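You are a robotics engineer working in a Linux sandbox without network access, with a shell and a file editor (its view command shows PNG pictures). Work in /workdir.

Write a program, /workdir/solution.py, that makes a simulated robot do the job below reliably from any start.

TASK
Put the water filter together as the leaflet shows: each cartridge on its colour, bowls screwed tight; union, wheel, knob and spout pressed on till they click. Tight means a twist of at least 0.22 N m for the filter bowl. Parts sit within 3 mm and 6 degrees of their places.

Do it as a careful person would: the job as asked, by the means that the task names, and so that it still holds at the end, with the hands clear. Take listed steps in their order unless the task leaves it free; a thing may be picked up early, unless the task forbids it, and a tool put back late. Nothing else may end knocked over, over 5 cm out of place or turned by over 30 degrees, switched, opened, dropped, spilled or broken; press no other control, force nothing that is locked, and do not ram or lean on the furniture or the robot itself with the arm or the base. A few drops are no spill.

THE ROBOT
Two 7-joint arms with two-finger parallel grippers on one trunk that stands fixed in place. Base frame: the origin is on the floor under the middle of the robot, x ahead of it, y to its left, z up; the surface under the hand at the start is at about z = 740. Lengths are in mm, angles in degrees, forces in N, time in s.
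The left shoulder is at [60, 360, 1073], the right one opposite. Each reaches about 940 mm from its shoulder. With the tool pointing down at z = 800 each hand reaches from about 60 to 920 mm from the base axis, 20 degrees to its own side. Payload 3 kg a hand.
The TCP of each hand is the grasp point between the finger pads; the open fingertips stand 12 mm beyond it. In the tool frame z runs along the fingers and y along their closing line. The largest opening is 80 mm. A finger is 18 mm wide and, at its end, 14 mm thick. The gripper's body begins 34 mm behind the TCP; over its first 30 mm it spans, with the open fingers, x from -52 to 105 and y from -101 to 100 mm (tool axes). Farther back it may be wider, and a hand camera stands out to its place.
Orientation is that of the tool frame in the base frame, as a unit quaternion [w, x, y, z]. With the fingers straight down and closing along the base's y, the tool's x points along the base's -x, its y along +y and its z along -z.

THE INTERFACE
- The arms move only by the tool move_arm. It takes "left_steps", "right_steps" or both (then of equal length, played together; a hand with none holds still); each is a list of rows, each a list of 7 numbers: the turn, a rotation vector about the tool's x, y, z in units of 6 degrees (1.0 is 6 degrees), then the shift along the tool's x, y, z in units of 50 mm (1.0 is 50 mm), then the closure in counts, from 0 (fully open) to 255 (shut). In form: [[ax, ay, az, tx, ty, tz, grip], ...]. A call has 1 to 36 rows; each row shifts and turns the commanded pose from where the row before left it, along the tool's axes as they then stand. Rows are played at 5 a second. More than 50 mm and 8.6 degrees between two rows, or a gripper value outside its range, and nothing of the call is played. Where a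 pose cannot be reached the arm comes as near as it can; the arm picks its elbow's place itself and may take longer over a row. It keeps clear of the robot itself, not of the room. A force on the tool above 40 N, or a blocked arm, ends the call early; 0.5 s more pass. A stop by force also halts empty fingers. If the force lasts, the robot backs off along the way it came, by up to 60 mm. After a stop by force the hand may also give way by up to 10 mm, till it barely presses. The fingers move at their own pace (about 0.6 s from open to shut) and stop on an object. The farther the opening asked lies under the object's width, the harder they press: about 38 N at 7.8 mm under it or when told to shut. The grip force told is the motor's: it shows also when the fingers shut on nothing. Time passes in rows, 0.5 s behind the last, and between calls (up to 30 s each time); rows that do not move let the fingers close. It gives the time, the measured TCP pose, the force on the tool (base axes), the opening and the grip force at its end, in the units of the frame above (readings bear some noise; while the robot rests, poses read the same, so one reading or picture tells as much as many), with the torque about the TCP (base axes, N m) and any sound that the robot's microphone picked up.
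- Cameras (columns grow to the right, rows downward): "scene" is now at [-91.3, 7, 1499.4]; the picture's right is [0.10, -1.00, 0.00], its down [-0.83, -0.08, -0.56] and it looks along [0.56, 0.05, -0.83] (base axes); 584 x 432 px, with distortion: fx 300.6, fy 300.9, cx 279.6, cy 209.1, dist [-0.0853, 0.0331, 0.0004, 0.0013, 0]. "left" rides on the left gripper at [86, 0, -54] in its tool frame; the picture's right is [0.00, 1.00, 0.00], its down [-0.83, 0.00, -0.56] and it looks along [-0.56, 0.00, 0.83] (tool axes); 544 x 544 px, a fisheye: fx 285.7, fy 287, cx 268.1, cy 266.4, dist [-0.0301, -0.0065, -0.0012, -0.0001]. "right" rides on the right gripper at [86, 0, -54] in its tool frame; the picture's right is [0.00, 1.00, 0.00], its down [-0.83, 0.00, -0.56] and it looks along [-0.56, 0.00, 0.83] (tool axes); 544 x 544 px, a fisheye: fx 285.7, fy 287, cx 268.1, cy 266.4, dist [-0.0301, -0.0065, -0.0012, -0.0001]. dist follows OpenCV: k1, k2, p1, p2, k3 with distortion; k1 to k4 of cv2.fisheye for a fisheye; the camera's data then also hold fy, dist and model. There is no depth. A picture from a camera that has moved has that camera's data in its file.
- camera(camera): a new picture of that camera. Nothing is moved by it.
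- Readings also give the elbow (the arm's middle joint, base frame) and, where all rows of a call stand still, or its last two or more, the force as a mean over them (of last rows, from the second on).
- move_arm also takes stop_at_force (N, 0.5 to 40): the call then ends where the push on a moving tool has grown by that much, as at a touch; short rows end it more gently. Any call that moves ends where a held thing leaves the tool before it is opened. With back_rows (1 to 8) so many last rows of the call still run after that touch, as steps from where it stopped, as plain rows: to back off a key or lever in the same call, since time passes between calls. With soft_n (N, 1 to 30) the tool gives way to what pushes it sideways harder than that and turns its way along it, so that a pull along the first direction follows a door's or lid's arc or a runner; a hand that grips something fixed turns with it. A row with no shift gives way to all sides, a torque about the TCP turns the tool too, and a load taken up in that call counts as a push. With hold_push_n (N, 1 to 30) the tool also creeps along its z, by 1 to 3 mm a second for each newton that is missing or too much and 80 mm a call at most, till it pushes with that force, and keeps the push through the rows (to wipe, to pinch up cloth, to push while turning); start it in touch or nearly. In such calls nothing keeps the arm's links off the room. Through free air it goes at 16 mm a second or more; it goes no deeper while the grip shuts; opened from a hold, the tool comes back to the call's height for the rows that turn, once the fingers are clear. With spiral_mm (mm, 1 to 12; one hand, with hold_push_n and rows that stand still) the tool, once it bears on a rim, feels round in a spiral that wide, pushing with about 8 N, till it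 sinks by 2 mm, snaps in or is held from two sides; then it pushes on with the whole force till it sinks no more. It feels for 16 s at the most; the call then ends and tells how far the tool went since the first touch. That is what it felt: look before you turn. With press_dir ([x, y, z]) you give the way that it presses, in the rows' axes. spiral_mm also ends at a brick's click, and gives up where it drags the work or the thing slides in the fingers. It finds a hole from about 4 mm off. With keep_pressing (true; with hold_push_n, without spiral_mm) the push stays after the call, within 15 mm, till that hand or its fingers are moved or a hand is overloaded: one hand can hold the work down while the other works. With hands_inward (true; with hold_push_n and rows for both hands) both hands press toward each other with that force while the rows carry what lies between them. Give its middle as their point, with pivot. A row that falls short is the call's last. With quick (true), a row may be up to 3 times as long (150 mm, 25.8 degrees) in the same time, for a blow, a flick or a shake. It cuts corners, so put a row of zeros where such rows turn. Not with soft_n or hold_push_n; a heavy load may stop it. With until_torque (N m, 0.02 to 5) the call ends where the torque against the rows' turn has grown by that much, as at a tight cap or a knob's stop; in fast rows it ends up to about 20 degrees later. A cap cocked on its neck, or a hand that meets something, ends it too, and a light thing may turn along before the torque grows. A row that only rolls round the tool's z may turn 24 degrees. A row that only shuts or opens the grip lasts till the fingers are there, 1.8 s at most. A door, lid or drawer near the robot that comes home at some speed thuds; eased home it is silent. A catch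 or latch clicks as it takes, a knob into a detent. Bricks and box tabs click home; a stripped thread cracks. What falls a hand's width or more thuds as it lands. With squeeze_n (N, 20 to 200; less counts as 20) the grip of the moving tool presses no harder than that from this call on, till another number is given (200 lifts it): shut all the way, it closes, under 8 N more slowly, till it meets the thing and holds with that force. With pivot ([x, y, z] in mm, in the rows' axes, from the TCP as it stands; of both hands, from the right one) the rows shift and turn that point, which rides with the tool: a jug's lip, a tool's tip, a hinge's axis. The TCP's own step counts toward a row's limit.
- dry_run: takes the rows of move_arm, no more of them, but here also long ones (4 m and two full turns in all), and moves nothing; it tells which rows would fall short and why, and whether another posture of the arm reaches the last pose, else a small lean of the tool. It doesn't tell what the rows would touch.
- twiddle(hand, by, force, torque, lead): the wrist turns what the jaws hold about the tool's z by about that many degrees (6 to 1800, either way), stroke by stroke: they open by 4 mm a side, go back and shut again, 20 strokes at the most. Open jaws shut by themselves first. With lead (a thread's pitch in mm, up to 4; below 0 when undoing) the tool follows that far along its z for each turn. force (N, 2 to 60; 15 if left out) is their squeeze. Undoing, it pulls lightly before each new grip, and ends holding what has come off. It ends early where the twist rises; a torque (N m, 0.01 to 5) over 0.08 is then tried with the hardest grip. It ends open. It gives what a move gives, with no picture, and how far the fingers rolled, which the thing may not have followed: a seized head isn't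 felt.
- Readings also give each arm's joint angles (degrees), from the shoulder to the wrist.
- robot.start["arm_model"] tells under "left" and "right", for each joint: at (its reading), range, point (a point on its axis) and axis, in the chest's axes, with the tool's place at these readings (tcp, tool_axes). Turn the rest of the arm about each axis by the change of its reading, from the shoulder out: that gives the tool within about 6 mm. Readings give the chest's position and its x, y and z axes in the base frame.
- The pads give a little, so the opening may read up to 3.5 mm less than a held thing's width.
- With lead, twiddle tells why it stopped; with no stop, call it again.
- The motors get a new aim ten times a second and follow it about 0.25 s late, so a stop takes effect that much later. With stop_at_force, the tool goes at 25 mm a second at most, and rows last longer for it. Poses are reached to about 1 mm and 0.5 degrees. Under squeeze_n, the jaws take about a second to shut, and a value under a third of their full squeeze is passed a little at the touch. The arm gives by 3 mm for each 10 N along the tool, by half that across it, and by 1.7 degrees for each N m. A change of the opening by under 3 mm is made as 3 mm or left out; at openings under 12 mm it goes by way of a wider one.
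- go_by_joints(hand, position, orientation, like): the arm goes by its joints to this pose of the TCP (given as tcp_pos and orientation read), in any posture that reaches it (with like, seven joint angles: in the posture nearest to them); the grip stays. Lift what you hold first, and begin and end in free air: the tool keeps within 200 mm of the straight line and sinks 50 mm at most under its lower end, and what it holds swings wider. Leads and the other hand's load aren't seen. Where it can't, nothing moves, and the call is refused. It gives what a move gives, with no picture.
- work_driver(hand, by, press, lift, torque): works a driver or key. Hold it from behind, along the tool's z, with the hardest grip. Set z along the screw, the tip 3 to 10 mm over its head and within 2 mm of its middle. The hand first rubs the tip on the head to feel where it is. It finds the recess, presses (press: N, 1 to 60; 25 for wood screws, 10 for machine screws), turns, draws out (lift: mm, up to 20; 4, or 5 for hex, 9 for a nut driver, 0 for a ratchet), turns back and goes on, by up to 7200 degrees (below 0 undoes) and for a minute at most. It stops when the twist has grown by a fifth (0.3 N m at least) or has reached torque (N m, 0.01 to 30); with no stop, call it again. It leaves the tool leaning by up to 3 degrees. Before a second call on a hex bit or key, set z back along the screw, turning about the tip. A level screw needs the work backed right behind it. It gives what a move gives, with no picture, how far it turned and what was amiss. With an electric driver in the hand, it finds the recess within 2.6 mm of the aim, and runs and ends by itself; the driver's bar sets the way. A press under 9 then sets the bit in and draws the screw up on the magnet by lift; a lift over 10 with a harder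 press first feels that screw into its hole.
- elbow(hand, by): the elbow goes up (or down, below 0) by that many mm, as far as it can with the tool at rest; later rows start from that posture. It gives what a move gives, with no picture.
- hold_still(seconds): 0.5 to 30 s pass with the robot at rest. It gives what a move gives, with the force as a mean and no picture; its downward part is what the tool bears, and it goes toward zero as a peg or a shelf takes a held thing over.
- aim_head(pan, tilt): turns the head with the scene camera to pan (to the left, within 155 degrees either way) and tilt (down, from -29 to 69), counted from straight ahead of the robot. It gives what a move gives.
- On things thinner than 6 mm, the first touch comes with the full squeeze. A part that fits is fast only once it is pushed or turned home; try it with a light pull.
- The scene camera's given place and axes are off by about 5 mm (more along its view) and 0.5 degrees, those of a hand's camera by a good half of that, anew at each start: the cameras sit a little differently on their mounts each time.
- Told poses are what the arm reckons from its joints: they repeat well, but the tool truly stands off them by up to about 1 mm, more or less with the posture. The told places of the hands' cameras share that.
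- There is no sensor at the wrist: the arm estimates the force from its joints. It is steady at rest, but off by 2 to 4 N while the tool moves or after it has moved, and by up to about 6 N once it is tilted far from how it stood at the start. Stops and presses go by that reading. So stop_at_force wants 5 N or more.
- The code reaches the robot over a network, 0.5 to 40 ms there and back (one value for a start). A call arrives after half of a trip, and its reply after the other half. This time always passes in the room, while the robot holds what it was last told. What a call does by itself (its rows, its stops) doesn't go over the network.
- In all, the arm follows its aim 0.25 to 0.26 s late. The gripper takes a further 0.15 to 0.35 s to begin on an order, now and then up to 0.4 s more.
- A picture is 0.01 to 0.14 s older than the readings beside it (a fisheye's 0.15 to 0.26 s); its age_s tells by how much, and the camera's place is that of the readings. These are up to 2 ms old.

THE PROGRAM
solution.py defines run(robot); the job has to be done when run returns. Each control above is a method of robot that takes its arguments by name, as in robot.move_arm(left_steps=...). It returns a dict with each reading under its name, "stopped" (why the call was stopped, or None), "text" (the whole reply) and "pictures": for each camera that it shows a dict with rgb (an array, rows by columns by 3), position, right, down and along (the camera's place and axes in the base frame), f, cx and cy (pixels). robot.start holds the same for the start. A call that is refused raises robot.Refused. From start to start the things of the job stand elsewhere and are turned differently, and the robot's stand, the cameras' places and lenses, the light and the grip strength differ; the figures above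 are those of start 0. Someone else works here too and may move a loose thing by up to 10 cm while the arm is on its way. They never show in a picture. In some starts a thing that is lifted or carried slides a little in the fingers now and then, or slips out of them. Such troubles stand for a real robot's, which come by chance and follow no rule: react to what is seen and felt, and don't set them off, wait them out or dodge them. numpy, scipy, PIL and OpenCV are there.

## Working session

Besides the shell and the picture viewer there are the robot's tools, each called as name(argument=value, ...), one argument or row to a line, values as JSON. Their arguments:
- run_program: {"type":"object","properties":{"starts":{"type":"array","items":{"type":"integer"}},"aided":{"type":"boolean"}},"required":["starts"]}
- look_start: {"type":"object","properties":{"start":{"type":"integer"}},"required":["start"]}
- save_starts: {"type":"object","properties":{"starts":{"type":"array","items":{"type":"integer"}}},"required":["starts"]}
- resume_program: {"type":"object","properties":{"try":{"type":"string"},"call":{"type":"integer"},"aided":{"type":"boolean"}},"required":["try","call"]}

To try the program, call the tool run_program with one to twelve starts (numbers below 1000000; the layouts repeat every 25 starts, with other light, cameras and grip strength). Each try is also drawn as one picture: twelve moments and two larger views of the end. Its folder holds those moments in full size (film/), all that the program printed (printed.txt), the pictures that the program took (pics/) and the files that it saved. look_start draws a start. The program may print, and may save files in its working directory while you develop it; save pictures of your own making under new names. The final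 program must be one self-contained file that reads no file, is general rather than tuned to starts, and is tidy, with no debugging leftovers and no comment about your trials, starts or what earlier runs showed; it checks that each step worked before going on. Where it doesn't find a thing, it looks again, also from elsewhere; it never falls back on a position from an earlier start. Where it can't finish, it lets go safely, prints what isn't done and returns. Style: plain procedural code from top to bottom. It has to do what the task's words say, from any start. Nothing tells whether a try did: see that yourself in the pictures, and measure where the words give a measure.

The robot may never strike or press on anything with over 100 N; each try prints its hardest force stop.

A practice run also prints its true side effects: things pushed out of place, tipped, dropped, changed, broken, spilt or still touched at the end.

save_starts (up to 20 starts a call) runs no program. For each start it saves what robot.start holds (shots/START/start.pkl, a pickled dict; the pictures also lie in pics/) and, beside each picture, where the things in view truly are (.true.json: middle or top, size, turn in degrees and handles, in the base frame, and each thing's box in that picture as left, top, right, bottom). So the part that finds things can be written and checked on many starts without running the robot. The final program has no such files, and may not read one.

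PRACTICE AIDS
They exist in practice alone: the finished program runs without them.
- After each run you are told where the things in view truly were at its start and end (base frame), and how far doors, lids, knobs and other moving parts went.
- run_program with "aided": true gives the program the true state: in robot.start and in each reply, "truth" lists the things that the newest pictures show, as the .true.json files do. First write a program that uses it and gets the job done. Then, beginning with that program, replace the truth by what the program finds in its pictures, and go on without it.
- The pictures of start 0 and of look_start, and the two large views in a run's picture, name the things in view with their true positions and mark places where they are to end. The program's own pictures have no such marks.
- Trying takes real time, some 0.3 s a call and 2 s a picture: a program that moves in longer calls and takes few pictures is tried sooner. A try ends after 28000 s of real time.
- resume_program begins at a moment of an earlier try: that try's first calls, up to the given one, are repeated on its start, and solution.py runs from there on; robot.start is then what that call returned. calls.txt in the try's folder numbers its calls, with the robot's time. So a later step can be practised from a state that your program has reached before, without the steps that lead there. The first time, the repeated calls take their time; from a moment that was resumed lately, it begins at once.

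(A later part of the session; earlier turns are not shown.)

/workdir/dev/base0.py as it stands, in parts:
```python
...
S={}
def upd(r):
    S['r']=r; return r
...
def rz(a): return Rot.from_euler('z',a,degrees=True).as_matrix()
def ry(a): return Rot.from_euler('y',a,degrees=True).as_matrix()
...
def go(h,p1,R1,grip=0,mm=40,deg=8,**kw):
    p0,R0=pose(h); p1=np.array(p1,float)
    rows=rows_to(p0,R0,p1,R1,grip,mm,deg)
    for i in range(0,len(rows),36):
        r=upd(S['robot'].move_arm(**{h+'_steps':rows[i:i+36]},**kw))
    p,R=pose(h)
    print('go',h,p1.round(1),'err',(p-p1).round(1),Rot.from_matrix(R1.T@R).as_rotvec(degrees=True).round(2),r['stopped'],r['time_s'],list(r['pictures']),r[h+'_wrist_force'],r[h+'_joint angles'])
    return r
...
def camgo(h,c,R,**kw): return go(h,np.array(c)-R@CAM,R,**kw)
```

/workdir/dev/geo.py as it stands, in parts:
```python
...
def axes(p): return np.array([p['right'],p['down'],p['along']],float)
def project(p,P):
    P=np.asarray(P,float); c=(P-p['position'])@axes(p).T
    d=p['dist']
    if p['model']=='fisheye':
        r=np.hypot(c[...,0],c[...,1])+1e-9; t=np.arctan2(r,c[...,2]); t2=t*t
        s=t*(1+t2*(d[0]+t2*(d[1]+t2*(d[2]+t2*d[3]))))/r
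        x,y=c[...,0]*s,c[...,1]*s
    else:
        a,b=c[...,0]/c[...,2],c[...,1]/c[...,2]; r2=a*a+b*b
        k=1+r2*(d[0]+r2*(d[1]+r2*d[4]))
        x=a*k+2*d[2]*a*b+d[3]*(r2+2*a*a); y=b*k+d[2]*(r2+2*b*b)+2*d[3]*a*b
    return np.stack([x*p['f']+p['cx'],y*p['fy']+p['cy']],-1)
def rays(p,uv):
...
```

View /workdir/pics/a.png

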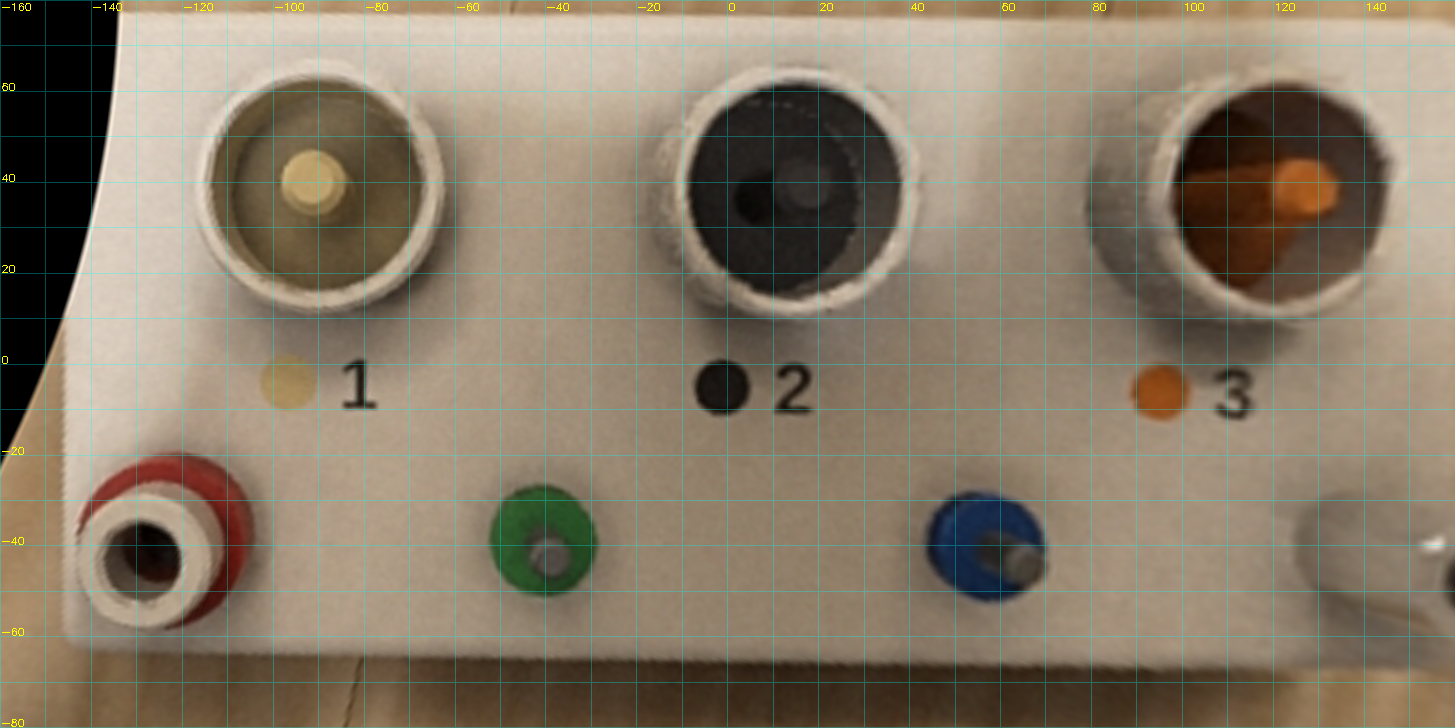

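```bash
mkdir -p /workdir/src; cd /workdir; awk '{print}' all_true.txt | grep -v start | sed 's/\[[^]]*\] \(\[[^]]*\]\).*/\1/' | sort | uniq -c
cat > src/10_geometry.py <<'E'
import itertools

import cv2
import numpy as np
from scipy import ndimage
from scipy.optimize import least_squares
from scipy.spatial.transform import Rotation

# ---------------------------------------------------------------------------
# Geometry. A pose is a 4 x 4 matrix; lengths are in mm, angles in degrees.
# ---------------------------------------------------------------------------

X, Y, Z = np.eye(3)
DOWN = np.diag([-1.0, 1.0, -1.0])
RANDOM = np.random.default_rng(0)


def unit(v):
    v = np.asarray(v, float)
    return v / (np.linalg.norm(v, axis=-1, keepdims=True) + 1e-12)


def turn(vector):
    return Rotation.from_rotvec(np.asarray(vector, float), degrees=True).as_matrix()


def turn_vector(rotation):
    return Rotation.from_matrix(rotation).as_rotvec(degrees=True)


def angle_between(a, b):
    return np.degrees(np.arccos(np.clip(unit(a) @ unit(b), -1, 1)))


def turn_onto(a, b):
    """The shortest rotation that takes direction a to direction b."""
    axis = np.cross(a, b)
    if np.linalg.norm(axis) < 1e-9:
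        axis = np.cross(a, [0.3, 0.5, 0.8])
    return turn(unit(axis) * angle_between(a, b))


def heading(v):
    return np.degrees(np.arctan2(v[1], v[0]))


def wrap(angle):
    return (angle + 180) % 360 - 180


def pose_of(place=(0, 0, 0), rotation=np.eye(3)):
    pose = np.eye(4)
    pose[:3, :3], pose[:3, 3] = rotation, place
    return pose


def inverse(pose):
    return pose_of(-pose[:3, :3].T @ pose[:3, 3], pose[:3, :3].T)


def apply(pose, points):
    return np.asarray(points, float) @ pose[:3, :3].T + pose[:3, 3]


def shifted(pose, by):
    return pose_of(pose[:3, 3] + by, pose[:3, :3])


def nudged(pose, twist, about):
    """The pose shifted by twist[:3] and turned by twist[3:] about a point."""
    rotation = turn(twist[3:])
    return pose_of(about + twist[:3] + rotation @ (pose[:3, 3] - about), rotation @ pose[:3, :3])


def grid(*axes):
    return np.stack(np.meshgrid(*axes, indexing="ij"), -1)


E
cat > src/20_shapes.py <<'E'
# ---------------------------------------------------------------------------
# Shapes: turned profiles and boxes, each face with a paint.
# ---------------------------------------------------------------------------

PAINTS = ["white", "red", "green", "blue", "orange", "cream", "black", "grey", "metal", "mat", "wood", "glass"]
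PAINT = {name: k for k, name in enumerate(PAINTS)}


def lathe(paint, profile, at=(0, 0, 0), axis=Z):
    """Faces of a profile of (radius, height[, paint from here on]) points, walked with the solid on the left."""
    faces = []
    for a, b in zip(profile, profile[1:]):
        paint = a[2] if len(a) > 2 else paint
        faces.append([*at, *unit(axis), a[0], a[1], b[0], b[1], PAINT[paint]])
    return faces


def pipe(paint, path, radius):
    return [lathe(paint, [(radius, 0), (radius, np.linalg.norm(b - a))], a, b - a) for a, b in zip(path, path[1:])]


def face_normal(face):
    return unit([face[9] - face[7], face[6] - face[8]])


def ring_of(face, radius, spacing, least):
    """Unit vectors all round a face's axis."""
    count = max(least, int(2 * np.pi * radius / spacing))
    angles = (np.arange(count) + 0.5) * 2 * np.pi / count
    across = turn_onto(Z, face[3:6])
    return np.outer(np.cos(angles), across[:, 0]) + np.outer(np.sin(angles), across[:, 1])


def make_shape(lathes, boxes=(), spacing=2.5):
    """Gathers what seeing and planning need: faces, boxes, rim points, flank points and points on the skin."""
    rims, flanks, skin = [], [], []
    for faces in map(np.array, lathes):
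        closed = np.allclose(faces[0, 6:8], faces[-1, 8:10])
        for a, b in zip(faces, np.roll(faces, -1, 0) if closed else faces[1:]):
            na, nb, out = face_normal(a), face_normal(b), ring_of(a, a[8], spacing, 14)
            convex = na[0] * nb[1] - na[1] * nb[0] > 0
            crease = a[10] != b[10] or (convex and na @ nb < 0.6)
            if a[8] > 0 and (crease or convex):
                rims.append(np.column_stack([a[:3] + a[9] * a[3:6] + a[8] * out, np.cross(a[3:6], out),
                                             na[0] * out + na[1] * a[3:6], nb[0] * out + nb[1] * a[3:6],
                                             np.full(len(out), crease)]))
        for face in faces:
            normal, length = face_normal(face), np.linalg.norm(face[8:10] - face[6:8])
            count = max(1, round(length / spacing))
            for k in range(count):
                radius, height = face[6:8] + (face[8:10] - face[6:8]) * (k + 0.5) / count
                if normal[0] > 0.9 and length > 2:
                    flanks.append([*face[:6], radius, height, *normal])
                out = ring_of(face, radius, 1.6 * spacing, 5)
                skin.append(np.column_stack([face[:3] + height * face[3:6] + radius * out,
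                                             normal[0] * out + normal[1] * face[3:6], np.full(len(out), face[10])]))
    for low, high, paint in boxes:
        top = grid(*[np.linspace(a, b, int((b - a) / 7) + 2) for a, b in zip(low[:2], high[:2])], [high[2]])
        skin.append(np.array([[*point, *Z, PAINT[paint]] for point in top.reshape(-1, 3)]))
    skin = np.vstack(skin)
    middle = (skin[:, :3].min(0) + skin[:, :3].max(0)) / 2
    return {"faces": np.array(sum(lathes, [])).reshape(-1, 11), "boxes": list(boxes), "skin": skin,
            "rims": np.vstack(rims + [np.zeros((0, 13))]), "flanks": np.array(flanks).reshape(-1, 10),
            "middle": middle, "radius": np.linalg.norm(skin[:, :3] - middle, axis=1).max() + 2}


def cast(shape, eye, rays):
    """Distance to, and paint of, the first opaque face along each ray; all in the shape's own frame."""
    faces = shape["faces"][shape["faces"][:, 10] != PAINT["glass"]]
    offset, axis = eye - faces[:, :3], faces[:, 3:6]
    r0, z0, r1, z1 = faces[:, 6:10].T
    height, climb, outward = (offset * axis).sum(1), rays @ axis.T, rays @ offset.T
    flat = np.abs(z1 - z0) < 1e-6
    slope = (r1 - r0) / np.where(flat, 1, z1 - z0)
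    radius = r0 + slope * (height - z0)
    a, b, c = 1 - climb ** 2, outward - height * climb, (offset ** 2).sum(1) - height ** 2
    with np.errstate(all="ignore"):
        t = (z0 - height) / climb
        reached = a * t * t + 2 * b * t + c
        best = np.where(flat & (t > 0) & ((reached - r0 ** 2) * (reached - r1 ** 2) <= 0), t, np.inf)
        a, b, c = a - (slope * climb) ** 2, b - radius * slope * climb, c - radius ** 2
        root = np.sqrt(b * b - a * c)
        for t in ((-b - root) / a, (-b + root) / a):
            z = height + t * climb
            best = np.where(~flat & (t > 0) & ((z - z0) * (z - z1) <= 0) & (t < best), t, best)
        paints = list(faces[:, 10])
        for low, high, paint in shape["boxes"]:
            t0, t1 = (low - eye) / rays, (high - eye) / rays
            near, far = np.minimum(t0, t1).max(1), np.maximum(t0, t1).min(1)
            best = np.column_stack([best, np.where((near < far) & (near > 0), near, np.inf)])
            paints.append(PAINT[paint])
    distance = best.min(1)
    return distance, np.where(np.isfinite(distance), np.array(paints, int)[best.argmin(1)], -1)


def cast_all(things, eye, rays):
    """The same for several (shape, pose) pairs, in the base frame."""
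    distance, paint = np.full(len(rays), np.inf), np.full(len(rays), -1)
    for shape, pose in things:
        near = np.flatnonzero(np.linalg.norm(np.cross(rays, apply(pose, shape["middle"]) - eye), axis=1) < shape["radius"])
        if len(near):
            d, p = cast(shape, apply(inverse(pose), eye), rays[near] @ pose[:3, :3])
            first = d < distance[near]
            distance[near[first]], paint[near[first]] = d[first], p[first]
    return distance, paint


def outline(shape, eye):
    """Points and tangents of the edges that a shape shows to an eye, in its own frame."""
    rims, flanks = shape["rims"], shape["flanks"]
    first, second = (((eye - rims[:, :3]) * rims[:, k:k + 3]).sum(1) > 0 for k in (6, 9))
    rims = rims[(first != second) | (first & (rims[:, 12] > 0))]
    origin, axis, (radius, height, outward, upward) = flanks[:, :3], flanks[:, 3:6], flanks[:, 6:].T
    eye_height = ((eye - origin) * axis).sum(1)
    toward = eye - origin - eye_height[:, None] * axis
    cosine = (radius * outward - upward * (eye_height - height)) / (np.linalg.norm(toward, axis=1) * outward + 1e-9)
    shown = np.abs(cosine) < 0.9
    points, tangents = [rims[:, :3]], [rims[:, 3:6]]
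    for side in (-1, 1):
        sine = side * np.sqrt(np.clip(1 - cosine ** 2, 0, 1))
        out = cosine[:, None] * unit(toward) + sine[:, None] * np.cross(axis, unit(toward))
        points.append((origin + height[:, None] * axis + radius[:, None] * out)[shown])
        tangents.append((outward[:, None] * axis - upward[:, None] * out)[shown])
    return np.vstack(points), np.vstack(tangents)


E
cat > src/40_camera.py <<'E'
# ---------------------------------------------------------------------------
# Pictures, and fitting a shape to the edges in them.
# ---------------------------------------------------------------------------

def project(view, points):
    x, y, z = np.moveaxis(apply(inverse(view["pose"]), points), -1, 0)
    k = view["dist"]
    if view["model"] == "fisheye":
        radius = np.hypot(x, y) + 1e-9
        angle = np.minimum(np.arctan2(radius, z), 1.5)
        s = angle * angle
        scale = angle * (1 + s * (k[0] + s * (k[1] + s * (k[2] + s * k[3])))) / radius
        x, y = x * scale, y * scale
    else:
        x, y = x / np.maximum(z, 1), y / np.maximum(z, 1)
        s = x * x + y * y
        scale = 1 + s * (k[0] + s * (k[1] + s * k[4]))
        x, y = x * scale + 2 * k[2] * x * y + k[3] * (s + 2 * x * x), y * scale + k[2] * (s + 2 * y * y) + 2 * k[3] * x * y
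    return np.stack([x * view["f"] + view["cx"], y * view["fy"] + view["cy"]], -1)


def lookup(image, pixels):
    """The image's values at (column, row) places, interpolated; zero outside it."""
    flat = np.asarray(pixels, np.float32).reshape(-1, 2)
    padded = np.zeros((len(flat) // 1024 + 1, 1024, 2), np.float32)
    padded.reshape(-1, 2)[:len(flat)] = flat
    values = cv2.remap(image, padded, None, cv2.INTER_LINEAR)
    return values.reshape(-1, *image.shape[2:])[:len(flat)].reshape(*np.shape(pixels)[:-1], *image.shape[2:])


def add_edges(view):
    """Adds the colour gradient, and the edge direction as a doubled angle whose length saturates at 1."""
    image = cv2.GaussianBlur(view["rgb"].astype(np.float32), (0, 0), 1.0)
    gx, gy = (cv2.Scharr(image, -1, dx, 1 - dx) / 32 for dx in (1, 0))
    xx, xy, yy = (gx * gx).sum(2), (gx * gy).sum(2), (gy * gy).sum(2)
    view["faint"] = 2.0 + 0.025 * image.mean(2)
    view["gx"], view["gy"] = gx, gy
    view["edges"] = np.dstack([xx - yy, 2 * xy]) / (xx + yy + 2 * view["faint"] ** 2)[..., None]


def seen_edges(shape, pose, view, others):
    """Those edge points of a shape that nothing hides in a view: place, pixel and the pixel's normal."""
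    eye = view["pose"][:3, 3]
    points, tangents = outline(shape, apply(inverse(pose), eye))
    points, tangents = apply(pose, points), tangents @ pose[:3, :3].T
    pixels = project(view, points)
    along = project(view, points + 0.1 * tangents) - pixels
    normals = unit(along)[:, ::-1] * [1, -1]
    reach = np.linalg.norm(points - eye, axis=1)
    shown = (lookup(view["clear"], pixels) > 0.99) & (np.linalg.norm(along, axis=1) * reach > 0.03 * view["f"])
    sideways = unit(np.cross(tangents, points - eye)) * 0.15
    free = [cast_all([(shape, pose), *others], eye, unit(points + side * sideways - eye))[0] > reach - 1.5 for side in (-1, 1)]
    shown &= free[0] | free[1]
    return points[shown], pixels[shown], normals[shown]


def pixel_motion(view, points, about, freedom):
    """How far the points' pixels move for one unit of each freedom (rows of shift and turn)."""
    moves = freedom[:, None, :3] + np.cross(np.radians(freedom[:, None, 3:]), points - about)
    return (project(view, points + 0.01 * moves) - project(view, points)) * 100


def nearest_edges(view, pixels, normals, reach):
    """How far along each normal the picture's edge lies, and how clear it is (0 to 1)."""
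    steps = np.arange(-reach - 1, reach + 1.01, 0.5)
    line = pixels[:, None] + steps[:, None] * normals[:, None]
    along = normals[:, None, ::-1] * [1, -1]
    slope = sum(lookup(view["gx"], line + k * along) * normals[:, None, :1]
                + lookup(view["gy"], line + k * along) * normals[:, None, 1:] for k in (-1.2, 0, 1.2)) / 3
    strength = np.linalg.norm(slope, axis=2)
    left, middle, right = strength[:, :-2], strength[:, 1:-1], strength[:, 2:]
    clearness = middle ** 2 / (middle ** 2 + 2 * lookup(view["faint"], pixels)[:, None] ** 2)
    rating = np.where((middle >= left) & (middle > right), clearness * np.exp(-0.5 * (steps[1:-1] / reach * 1.5) ** 2), 0)
    pick = np.arange(len(pixels)), rating.argmax(1)
    between = 0.25 * (left - right)[pick] / np.minimum((left - 2 * middle + right)[pick], -1e-6)
    found = rating[pick] > 0
    return np.where(found, steps[1:-1][pick[1]] + between, 0), np.where(found, clearness[pick], 0)


def search_pose(shape, pose, views, freedom, others):
    """Tries many poses within about two units of each freedom and keeps the one that lies best on edges."""
    about, groups = apply(pose, shape["middle"]), []
    for view in views:
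        points, pixels, normals = seen_edges(shape, pose, view, others)
        keep = RANDOM.permutation(len(points))[:max(60, 300 // len(views))]
        doubled = np.column_stack([normals[:, 0] ** 2 - normals[:, 1] ** 2, 2 * normals[:, 0] * normals[:, 1]])
        groups.append((view["edges"], pixels[keep], doubled[keep], pixel_motion(view, points[keep], about, freedom)))
    total = sum(len(group[1]) for group in groups) + 1e-9
    best = np.zeros((1, len(freedom)))
    for spread, count in ((1.0, 1000), (0.4, 500), (0.2, 400), (0.08, 300)):
        tries = np.vstack([best, best[RANDOM.integers(len(best), size=count)] + RANDOM.normal(0, spread, (count, len(freedom)))])
        score = sum((lookup(edges, pixels + np.tensordot(tries, motion, 1)) * doubled).sum((1, 2))
                    for edges, pixels, doubled, motion in groups) / total - 0.004 * (tries ** 2).sum(1)
        best = tries[np.argsort(-score)[:int(16 * spread) + 3]]
    return nudged(pose, best[0] @ freedom, about)


def refine_pose(shape, pose, views, freedom, others=()):
    """Draws the shape's edges onto the nearest ones in the pictures; gives the pose and the share that matched."""
    gone, matched = np.zeros(len(freedom)), 0.0
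    for reach in (2.5, 2.0, 1.5, 1.5):
        about, rows = apply(pose, shape["middle"]), []
        for view in views:
            points, pixels, normals = seen_edges(shape, pose, view, others)
            if len(points):
                motion = (pixel_motion(view, points, about, freedom) * normals).sum(2).T
                rows.append(np.column_stack([motion, *nearest_edges(view, pixels, normals, reach)]))
        if sum(map(len, rows)) < 12:
            return pose, 0.0
        rows = np.vstack(rows)
        motion, gap, clearness, step = rows[:, :-2], rows[:, -2], rows[:, -1], np.zeros(len(freedom))
        for _ in range(5):
            weight = clearness / (1 + ((gap - motion @ step) / (0.4 * reach)) ** 2) ** 2
            step = np.linalg.solve((motion.T * weight) @ motion + 2 * np.eye(len(step)), (motion.T * weight) @ gap - 2 * gone)
        gone += step
        pose = nudged(pose, step @ freedom, about)
        matched = np.mean(clearness * (np.abs(gap - motion @ step) < 1.0))
    return pose, matched


def fit_pose(shape, pose, views, freedom, others=()):
    return refine_pose(shape, search_pose(shape, pose, views, freedom, others), views, freedom, others)


def freedoms(shift=(0, 0, 0), tilt=(0, 0, 0), axes=np.eye(3)):
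    """Rows of shift and turn along the given axes, each as large as the doubt in that direction."""
    rows = [[*(size * axis), 0, 0, 0] for size, axis in zip(shift, axes.T) if size]
    return np.array(rows + [[0, 0, 0, *(size * axis)] for size, axis in zip(tilt, axes.T) if size])


E
cat > dev/lib.py <<'E'
# development access to the program's parts
import glob, json, sys, pickle
from PIL import Image
for _f in sorted(glob.glob('/workdir/src/[0-9]*.py')):
    exec(compile(open(_f).read(), _f, 'exec'), globals())
CAM_NOM = pose_of([86,0,-54], np.array([[0,1,0],[-.8265,0,-.563],[-.563,0,.8265]]).T)
def loadview(path, fix=np.eye(4)):
    p = json.load(open(path.replace('.png','.json')))
    v = dict(p); v['rgb'] = np.array(Image.open(path).convert('RGB')); v['name']=path.split('/')[-1]
    R = Rotation.from_matrix(np.array([p['right'],p['down'],p['along']]).T).as_matrix()
    v['told'] = pose_of(p['position'], R); v['pose'] = v['told'] @ fix
    h,w = v['rgb'].shape[:2]; yy,xx = np.mgrid[:h,:w]
    if p['model']=='fisheye':
        c = (np.hypot(xx-p['cx'],yy-p['cy'])<285)&(yy<440)&~((yy>335)&(np.abs(np.abs(xx-p['cx'])-150)<70))
    else: c = np.ones((h,w),bool)
    c[:3]=0;c[:,:3]=0;c[:,-3:]=0
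    v['clear'] = c.astype(np.float32); add_edges(v)
    return v
def overlay(view, things, box=None, sc=4, size=None):
    pts=[seen_edges(s,p,view,[t for t in things if t[1] is not p])[1] for s,p in things]
    pts=np.vstack(pts)
    if box is None:
        if not len(pts): return np.zeros((size or 10,size or 10,3),np.uint8)
        lo,hi=pts.min(0)-10,pts.max(0)+10
        if size: m=(lo+hi)/2; r=(hi-lo).max()/2; lo,hi=m-r,m+r
        box=(*lo,*hi)
    if size: sc=size/(box[2]-box[0])
    W,H=(size,size) if size else (int((box[2]-box[0])*sc),int((box[3]-box[1])*sc))
    M=np.array([[sc,0,-box[0]*sc],[0,sc,-box[1]*sc]])
    im=cv2.warpAffine(view['rgb'],M,(W,H),flags=cv2.INTER_CUBIC)
    for p in pts: cv2.circle(im,tuple(int(x) for x in np.round((p-box[:2])*sc*16)),14,(0,255,255),-1,cv2.LINE_AA,4)
    cv2.putText(im,view.get('name',''),(2,10),0,.35,(255,255,0),1)
    return im
def mosaic(ims, cols, out='/workdir/pics/a.png'):
    w=max(i.shape[1] for i in ims);h=max(i.shape[0] for i in ims)
    W=np.zeros((h*((len(ims)+cols-1)//cols),w*min(cols,len(ims)),3),np.uint8)
    for k,i in enumerate(ims): W[(k//cols)*h:(k//cols)*h+i.shape[0],(k%cols)*w:(k%cols)*w+i.shape[1]]=i
    Image.fromarray(W).save(out)
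def pstr(p): return f"{p[:3,3].round(2)} z={p[:3,2].round(3)} yaw={heading(p[:3,0]):.2f}"
np.set_printoptions(suppress=True, linewidth=170)
E
cat > dev/fitgeo.py <<'E'
# generic fit of shape parameters (+ per-view pose) to edges
from lib import *
def fit_params(build, P, views, poses, free_view, rounds=(3,2.5,2,1.5,1.5), prior=3.0, fixed=(), others=()):
    names=[k for k in P if k not in fixed]; P=dict(P); P0=dict(P)
    poses=list(poses)
    for reach in rounds:
        sh=build(P); dsh=[build({**P,k:P[k]+0.05}) for k in names]
        from scipy.spatial import cKDTree
        A=[];b=[];w=[]; nv=len(free_view)
        for i,(v,po) in enumerate(zip(views,poses)):
            pts,px,n=seen_edges(sh,po,v,others)
            if len(pts)<5: continue
            gap,cl=nearest_edges(v,px,n,reach)
            J=np.zeros((len(pts),len(names)+nv*len(views)))
            eye=apply(inverse(po),v['pose'][:3,3])
            for j,d in enumerate(dsh):
                q,t=outline(d,eye); q=apply(po,q); t=t@po[:3,:3].T
                dd,k=cKDTree(q).query(pts); dv=q[k]-pts; dv-=t[k]*(dv*t[k]).sum(1)[:,None]
                ok=np.linalg.norm(dv,axis=1)<0.12
                J[:,j]=np.where(ok,((project(v,pts+dv)-px)*n).sum(1)/0.05,0)
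                if False: pass
            J[:,len(names)+nv*i:len(names)+nv*(i+1)]=(pixel_motion(v,pts,apply(po,sh['middle']),free_view)*n).sum(2).T
            A.append(J);b.append(gap);w.append(cl)
        A=np.vstack(A);b=np.concatenate(b);w=np.concatenate(w); x=np.zeros(A.shape[1])
        reg=np.r_[np.full(len(names),1/prior**2),np.ones(nv*len(views))]
        for _ in range(6):
            ww=w/(1+((b-A@x)/(0.4*reach))**2)**2
            H=(A.T*ww)@A+np.diag(reg); x=np.linalg.solve(H,(A.T*ww)@b)
        for j,k in enumerate(names): P[k]+=x[j]
        poses=[nudged(po,x[len(names)+nv*i:len(names)+nv*(i+1)]@free_view,apply(po,sh['middle'])) for i,po in enumerate(poses)]
    r=b-A@x; sd=np.sqrt(np.diag(np.linalg.inv(H)))
    print('rms',np.sqrt((ww*r*r).sum()/ww.sum()).round(3),'match',np.mean(w*(abs(r)<1)).round(2))
    print(', '.join(f'{k}={P[k]:.2f}({sd[j]:.2f})' for j,k in enumerate(names)))
    return P,poses
E
cat > dev/t_base.py <<'E'
from fitgeo import *
def build(P):
    L=[];H=P['H']
    for x,c in ((-94,'cream'),(0,'black'),(94,'orange')):
        x=x*P['pitch']/94
        L.append(lathe('white',[(P['no'],H),(P['no'],P['nh']),(P['ni'],P['nh']),(P['ni'],P['fl'],c),(P['pr'],P['fl']),(P['pr'],P['ph']),(0,P['ph'])],(x,P['ny'],0)))
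        if c!='cream':L.append(lathe('white',[(P['dr']+1,H+.1),(P['dr'],H+.1,c),(0,H+.1)],(x+P['dx'],P['dy'],0)))
    L.append(lathe('white',[(P['ir']+1,H),(P['ir'],H,'red'),(P['ir'],P['ih']),(P['io'],P['ih'],'white'),(P['io'],P['it']),(P['ii'],P['it']),(P['ii'],H)],(P['ix'],P['iy'],0)))
    for k,c in (('g','green'),('b','blue')):
        L.append(lathe('white',[(P[k+'r']+1,H),(P[k+'r'],H,c),(P[k+'r'],P[k+'h']),(P[k+'p'],P[k+'h'],'grey'),(P[k+'p'],P[k+'t']),(0,P[k+'t'])],(P[k+'x'],P[k+'y'],0)))
    L.append(lathe('white',[(P['so'],H),(P['so'],P['st']),(P['si'],P['st']),(P['si'],H)],(P['sx'],P['sy'],0)))
    return make_shape(L)
P=dict(H=30,pitch=94,ny=32,no=23,ni=20,nh=50,fl=31,pr=6,ph=55,dr=6,dx=-9,dy=-6,ir=17,ih=41,io=13,it=56,ii=7.5,ix=-124,iy=-40,gr=11,gh=34,gp=4,gt=46,gx=-46,gy=-37,br=11,bh=38,bp=4,bt=52,bx=48,by=-39,so=11,si=6,st=58,sx=124,sy=-40)
V=[loadview(f'../runs/005_start0/pics/{n}_right.png') for n in '003 006 008 010 012 015 017 019 021 023 026 028 030 034 036 038'.split()]
p0=pose_of([435,46,740],turn(Z*13)); sh=build(P); poses=[]
for v in V:
    p,m=fit_pose(sh,p0,[v],freedoms((3,3,3),(.5,.5,.7))); poses.append(p)
F=freedoms((3,3,3),(1,1,1))
P,poses=fit_params(build,P,V,poses,F,fixed=('H','ny'),rounds=(4,4,3,3,2.5,2,2,1.5,1.5))
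for p in poses: print(pstr(p))
pickle.dump((P,poses),open('base_fit.pkl','wb'))
sh=build(P)
mosaic([overlay(V[i],[(sh,poses[i])],sc=3.6) for i in (8,13)],1)
E
cd dev; time python3 t_base.py
```

```text
     75    bowl seal [58.0, 58.0, 5.0]
     25    carbon cartridge [37.0, 37.0, 85.0]
     75    centring disc [42.0, 42.0, 22.0]
     25    filter base [300.0, 140.0, 60.0]
     75    filter bowl [57.0, 57.0, 115.0]
     25    hose union [51.0, 34.0, 32.0]
     25    inlet strainer [14.0, 14.0, 33.0]
     25    mineral cartridge [37.0, 37.0, 85.0]
     25    month wheel [32.0, 32.0, 17.0]
     25    sediment cartridge [37.0, 37.0, 85.0]
rms 0.242 match 0.77
pitch=92.73(0.07), no=20.12(0.04), ni=20.13(0.06), nh=48.52(0.10), fl=30.81(0.14), pr=5.86(0.03), ph=53.20(0.12), dr=5.78(0.05), dx=-8.01(0.07), dy=-8.41(0.09), ir=16.95(0.04), ih=41.20(0.14), io=12.97(0.04), it=52.01(0.11), ii=7.39(0.06), ix=-124.93(0.09), iy=-40.55(0.08), gr=10.96(0.04), gh=35.64(0.12), gp=3.84(0.05), gt=46.65(0.16), gx=-46.34(0.07), gy=-40.60(0.07), br=10.89(0.04), bh=35.69(0.13), bp=3.85(0.05), bt=46.69(0.15), bx=46.41(0.07), by=-40.63(0.07), so=11.72(0.05), si=6.93(0.09), st=55.04(0.14), sx=125.01(0.13), sy=-40.76(0.10)
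[434.98  49.1  743.76] z=[-0.009  0.001  1.   ] yaw=12.21
[435.25  48.17 745.08] z=[ 0.001 -0.003  1.   ] yaw=12.95
[433.9   46.4  744.55] z=[ 0.004 -0.001  1.   ] yaw=13.17
[431.66  45.56 744.6 ] z=[0.006 0.002 1.   ] yaw=12.45
[428.21  44.64 742.42] z=[ 0.017 -0.008  1.   ] yaw=12.56
[435.71  46.98 746.19] z=[0.001 0.    1.   ] yaw=12.53
[434.06  46.91 746.76] z=[0.002 0.002 1.   ] yaw=12.46
[432.96  47.78 745.21] z=[0.007 0.004 1.   ] yaw=12.80
[436.04  46.92 744.78] z=[-0.002  0.004  1.   ] yaw=12.63
[436.81  47.11 746.23] z=[0.002 0.001 1.   ] yaw=12.49
[433.69  48.55 745.67] z=[ 0.004 -0.001  1.   ] yaw=12.79
[435.95  48.35 746.08] z=[ 0.001 -0.003  1.   ] yaw=12.60
[436.48  48.03 745.72] z=[0.004 0.002 1.   ] yaw=12.59
[439.12  51.09 741.31] z=[-0.011 -0.008  1.   ] yaw=12.50
[437.51  44.45 744.46] z=[-0.008  0.003  1.   ] yaw=11.39
[438.71  42.75 745.16] z=[-0.011  0.011  1.   ] yaw=11.71
real	0m13.205s
user	0m14.913s
sys	0m0.363s
```

View /workdir/pics/a.png

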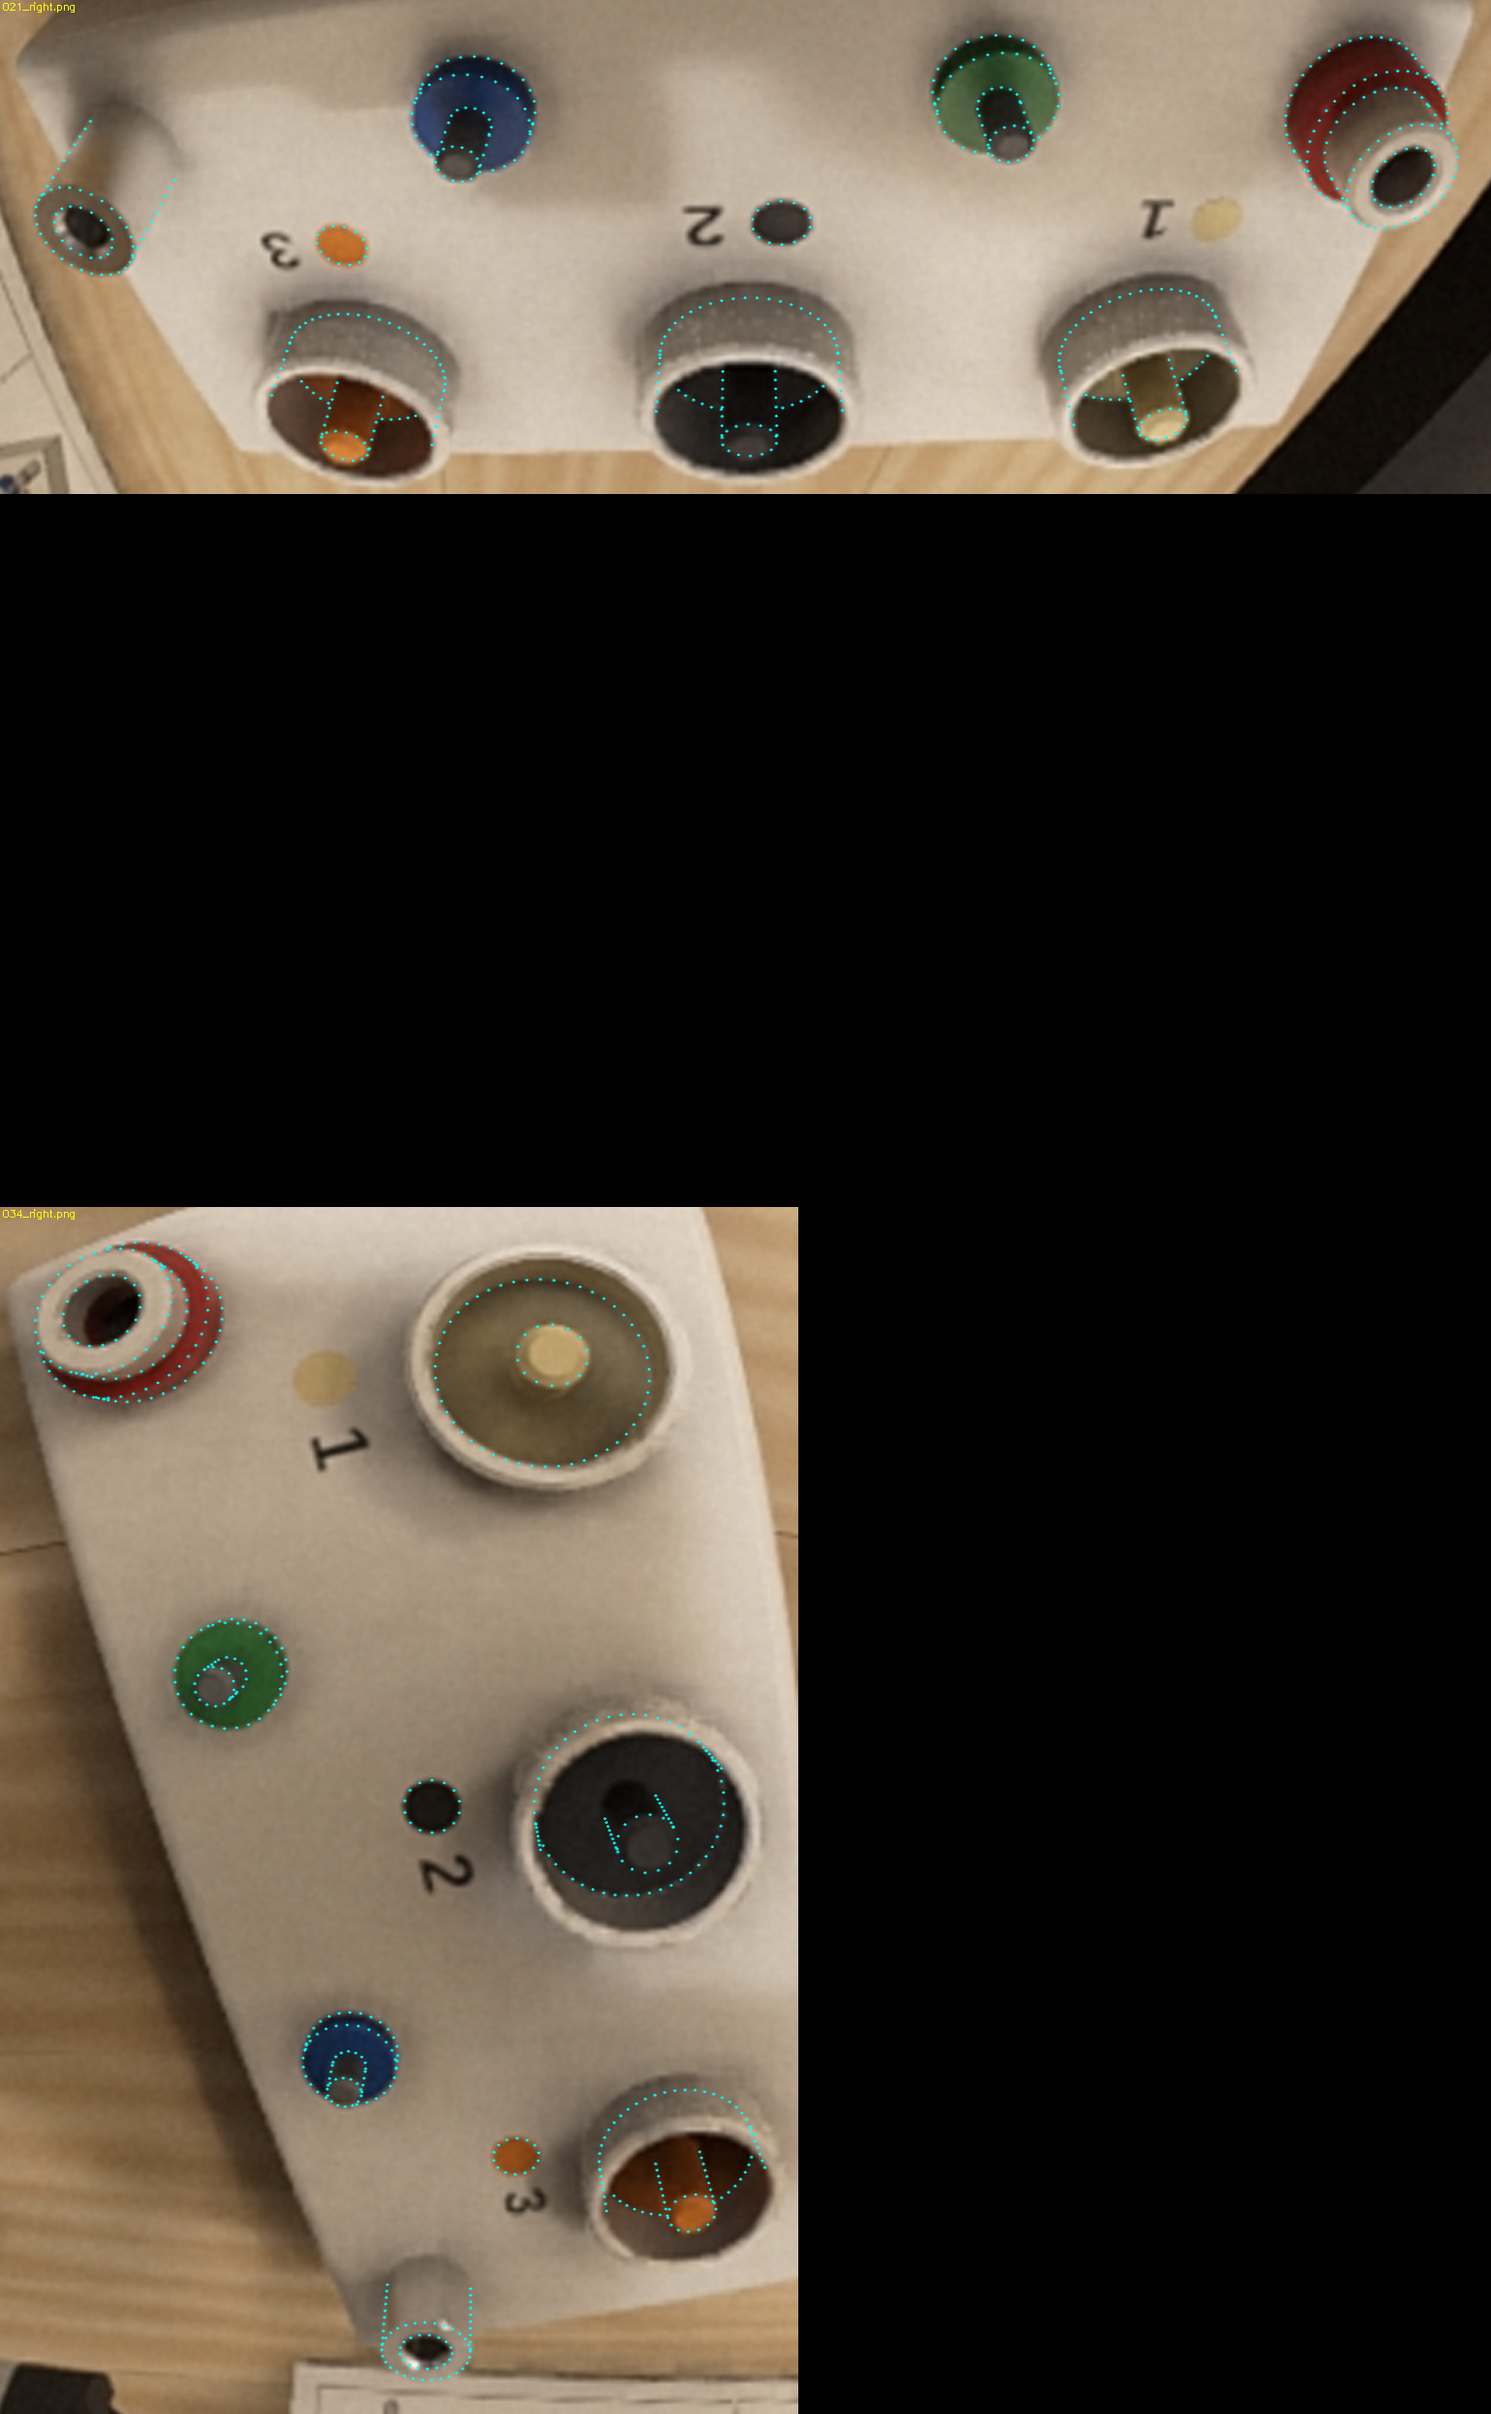

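```bash
cd /workdir/dev; cat >> fitgeo.py <<'E'
def handeye(V, poses, scale=True, verbose=True):
    rel=[inverse(v['pose'])@p for v,p in zip(V,poses)]
    def res(x):
        fix=pose_of(x[:3],turn(x[3:6])); B=nudged(poses[0],x[6:12],poses[0][:3,3]); out=[]
        for v,r in zip(V,rel):
            r=r.copy(); r[:3,3]*=(1+x[12]*scale)
            d=inverse(B)@v['told']@fix@r
            out+= [*d[:3,3],*(turn_vector(d[:3,:3])*2)]
        return np.r_[out,x[12]*.01]
    s=least_squares(res,np.zeros(13),loss='soft_l1',f_scale=.5); x=s.x
    if verbose: print(res(x)[:-1].reshape(-1,6).round(2)*[1,1,1,.5,.5,.5])
    B=nudged(poses[0],x[6:12],poses[0][:3,3])
    print('fix',x[:6].round(2),'scale',(1+x[12]).round(4),'base',pstr(B))
    return pose_of(x[:3],turn(x[3:6])),B,1+x[12]
E
cat > t_base2.py <<'E'
from fitgeo import *
exec(open('t_base.py').read().split("P=dict(H")[0])
P,poses=pickle.load(open('base_fit.pkl','rb')); P['no']=22.8
V=[loadview(f'../runs/005_start0/pics/{n}_right.png') for n in '003 006 008 010 012 015 017 019 021 023 026 028 030 034 036 038'.split()]
F=freedoms((3,3,3),(1,1,1))
P,poses=fit_params(build,P,V,poses,F,fixed=('H','ny','pitch'),rounds=(1.5,1.5,1.5,1.5))
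fix,B,s=handeye(V,poses)
print({k:round(v*s,2) for k,v in P.items()})
pickle.dump((fix,B,P,s),open('base_fit2.pkl','wb'))
for v in V: v['pose']=v['told']@fix
a=planeview2=None
E
python3 t_base2.py | sed 's/np.float64//g'
```

```text
rms 0.253 match 0.73
no=24.66(0.03), ni=20.54(0.02), nh=48.39(0.10), fl=30.15(0.15), pr=5.85(0.03), ph=53.07(0.12), dr=5.78(0.04), dx=-8.02(0.07), dy=-8.51(0.08), ir=16.94(0.04), ih=41.22(0.14), io=12.96(0.04), it=52.05(0.11), ii=7.39(0.06), ix=-124.86(0.07), iy=-40.69(0.07), gr=10.94(0.04), gh=35.68(0.12), gp=3.84(0.05), gt=46.69(0.16), gx=-46.30(0.06), gy=-40.71(0.07), br=10.88(0.04), bh=35.67(0.13), bp=3.85(0.05), bt=46.70(0.16), bx=46.39(0.07), by=-40.71(0.06), so=11.71(0.05), si=6.91(0.09), st=54.98(0.14), sx=124.96(0.11), sy=-40.81(0.09)
[[-2.91   2.59  -1.76  -0.25  -0.115 -0.285]
 [-1.1    0.07  -0.33  -0.31   0.085  0.42 ]
 [-0.64  -1.2   -0.65  -0.145  0.055  0.675]
 [-1.4   -0.06  -0.59   0.025 -0.01  -0.035]
 [-3.93  -0.87  -1.88   0.885  0.5   -0.03 ]
 [ 2.8    0.16   1.14   0.18  -0.325 -0.025]
 [ 0.09   0.82   0.97   0.205 -0.15  -0.045]
 [ 0.54   0.42   0.7   -0.065  0.11   0.18 ]
 [ 2.15  -0.78  -0.32  -0.195 -0.355  0.06 ]
 [ 2.04  -0.5    0.52  -0.    -0.135 -0.045]
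 [-0.34   0.59   0.64   0.055  0.17   0.175]
 [ 0.63   0.17   0.87   0.075 -0.06   0.   ]
 [ 0.17  -0.01   0.37  -0.17   0.185  0.03 ]
 [ 2.05   3.74  -3.58   0.155 -0.205  0.025]
 [-1.52  -0.47  -0.36   0.01   0.27  -1.105]
 [ 0.11  -0.69   0.34   0.02   0.07  -0.74 ]]
fix [-0.19  3.09 -6.95  0.33 -0.41 -0.2 ] scale 1.0124 base [436.1   45.   749.07] z=[-0.003  0.005  1.   ] yaw=12.37
{'H': (30.37), 'pitch': (93.87), 'ny': (32.4), 'no': (24.96), 'ni': (20.8), 'nh': (48.99), 'fl': (30.53), 'pr': (5.92), 'ph': (53.73), 'dr': (5.85), 'dx': (-8.12), 'dy': (-8.61), 'ir': (17.15), 'ih': (41.73), 'io': (13.12), 'it': (52.7), 'ii': (7.49), 'ix': (-126.4), 'iy': (-41.19), 'gr': (11.08), 'gh': (36.13), 'gp': (3.89), 'gt': (47.27), 'gx': (-46.87), 'gy': (-41.22), 'br': (11.02), 'bh': (36.11), 'bp': (3.9), 'bt': (47.28), 'bx': (46.96), 'by': (-41.21), 'so': (11.85), 'si': (7.0), 'st': (55.66), 'sx': (126.51), 'sy': (-41.31)}
```

```bash
cd /workdir; cat dev/base0.py > solution.py; cat >> solution.py <<'E'
def look(h,T,az,el,dist,off=25):
    d=rz(az)@np.array([np.cos(np.radians(el)),0,-np.sin(np.radians(el))])
    R=rz(az)@ry(-(56-el+off))@DOWN
    c=np.array(T)-d*dist
    camgo(h,c,R); upd(S['robot'].hold_still(seconds=0.7)); S['robot'].camera(camera=h)
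def up(h,z=980):
    p,R=pose(h); go(h,[p[0],p[1],z],R)
def run(robot):
    S['robot']=robot; upd(robot.start)
    go('left',[450,420,1080],DOWN)
    B=np.array([435,46,780.])
    go('right',[480,0,960],DOWN)
    for i in range(4):
        robot.camera(camera='right'); r=upd(robot.move_arm(right_steps=[[0]*7])); print('zero',r['right_tcp_pos'],r['right_orientation'],r['time_s'])
    for d in (.3,.3,.3,.3,-.3,-.3,-.3,1,1,-1,-1):
        r=upd(robot.move_arm(right_steps=[[0,0,0,0,d/50,0,0]])); print('step',d,r['right_tcp_pos'],r['right_orientation'])
    r=upd(robot.hold_still(seconds=2)); print('hold',r['right_tcp_pos'],r['right_orientation'])
    print(robot.dry_run(right_steps=[[0,0,0,0,12,0,0]])); print(robot.dry_run(right_steps=[[0,0,0,0,-1,0,0]])['text'])
    u=rz(13)[:,0]; v=rz(13)[:,1]
    for az in (0,40,80,120):
        look('right',B,az,65,230,15)
    for s in (-100,0,80):
        look('right',B+u*s-v*20+[0,0,20],100,45,170,5)
    go('right',[430,0,1000],DOWN)
    for az in (0,-40,-80):
        look('right',B,az,70,200,15)
    up('right',1000)
    r=upd(robot.elbow(hand='right',by=300)); print(r['right_joint angles'],r['time_s'],r['right_tcp_pos'])
    go('right',[430,-100,1000],DOWN)
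    for T,az,el,d in (([348,-237,760],40,60,190),([310,-180,776],70,55,190),([291,-168,776],20,70,170),([345,-295,830],-90,45,200),([345,-295,830],-45,50,200),([483,-377,753],-20,70,200),([577,-206,776],0,60,180),([577,-206,776],70,50,180),([577,-206,776],-60,50,180)):
        up('right'); p,R=pose('right'); go('right',[max(T[0],380),T[1]+30,980],R)
        look('right',T,az,el,d,15)
    up('right'); go('right',[480,-350,1080],DOWN)
    go('left',[480,250,1080],DOWN)
    for az in (0,-40,-80,-120):
        look('left',B,az,65,230,15)
    for T,az,el,d in (([465,313,758],0,80,150),([380,313,758],-60,55,160),([364,442,764],-20,75,170),([364,442,764],-90,60,180),([446,430,800],0,55,190),([446,430,800],60,50,190),([608,303,756],0,55,160),([608,303,756],-60,55,160),([593,395,759],20,45,170),([593,395,759],-40,70,150),([589,564,759],30,50,170),([589,564,759],80,50,170),([589,564,759],0,80,170)):
        up('left'); look('left',T,az,el,d,10)
E
```

```text
(no output)
```

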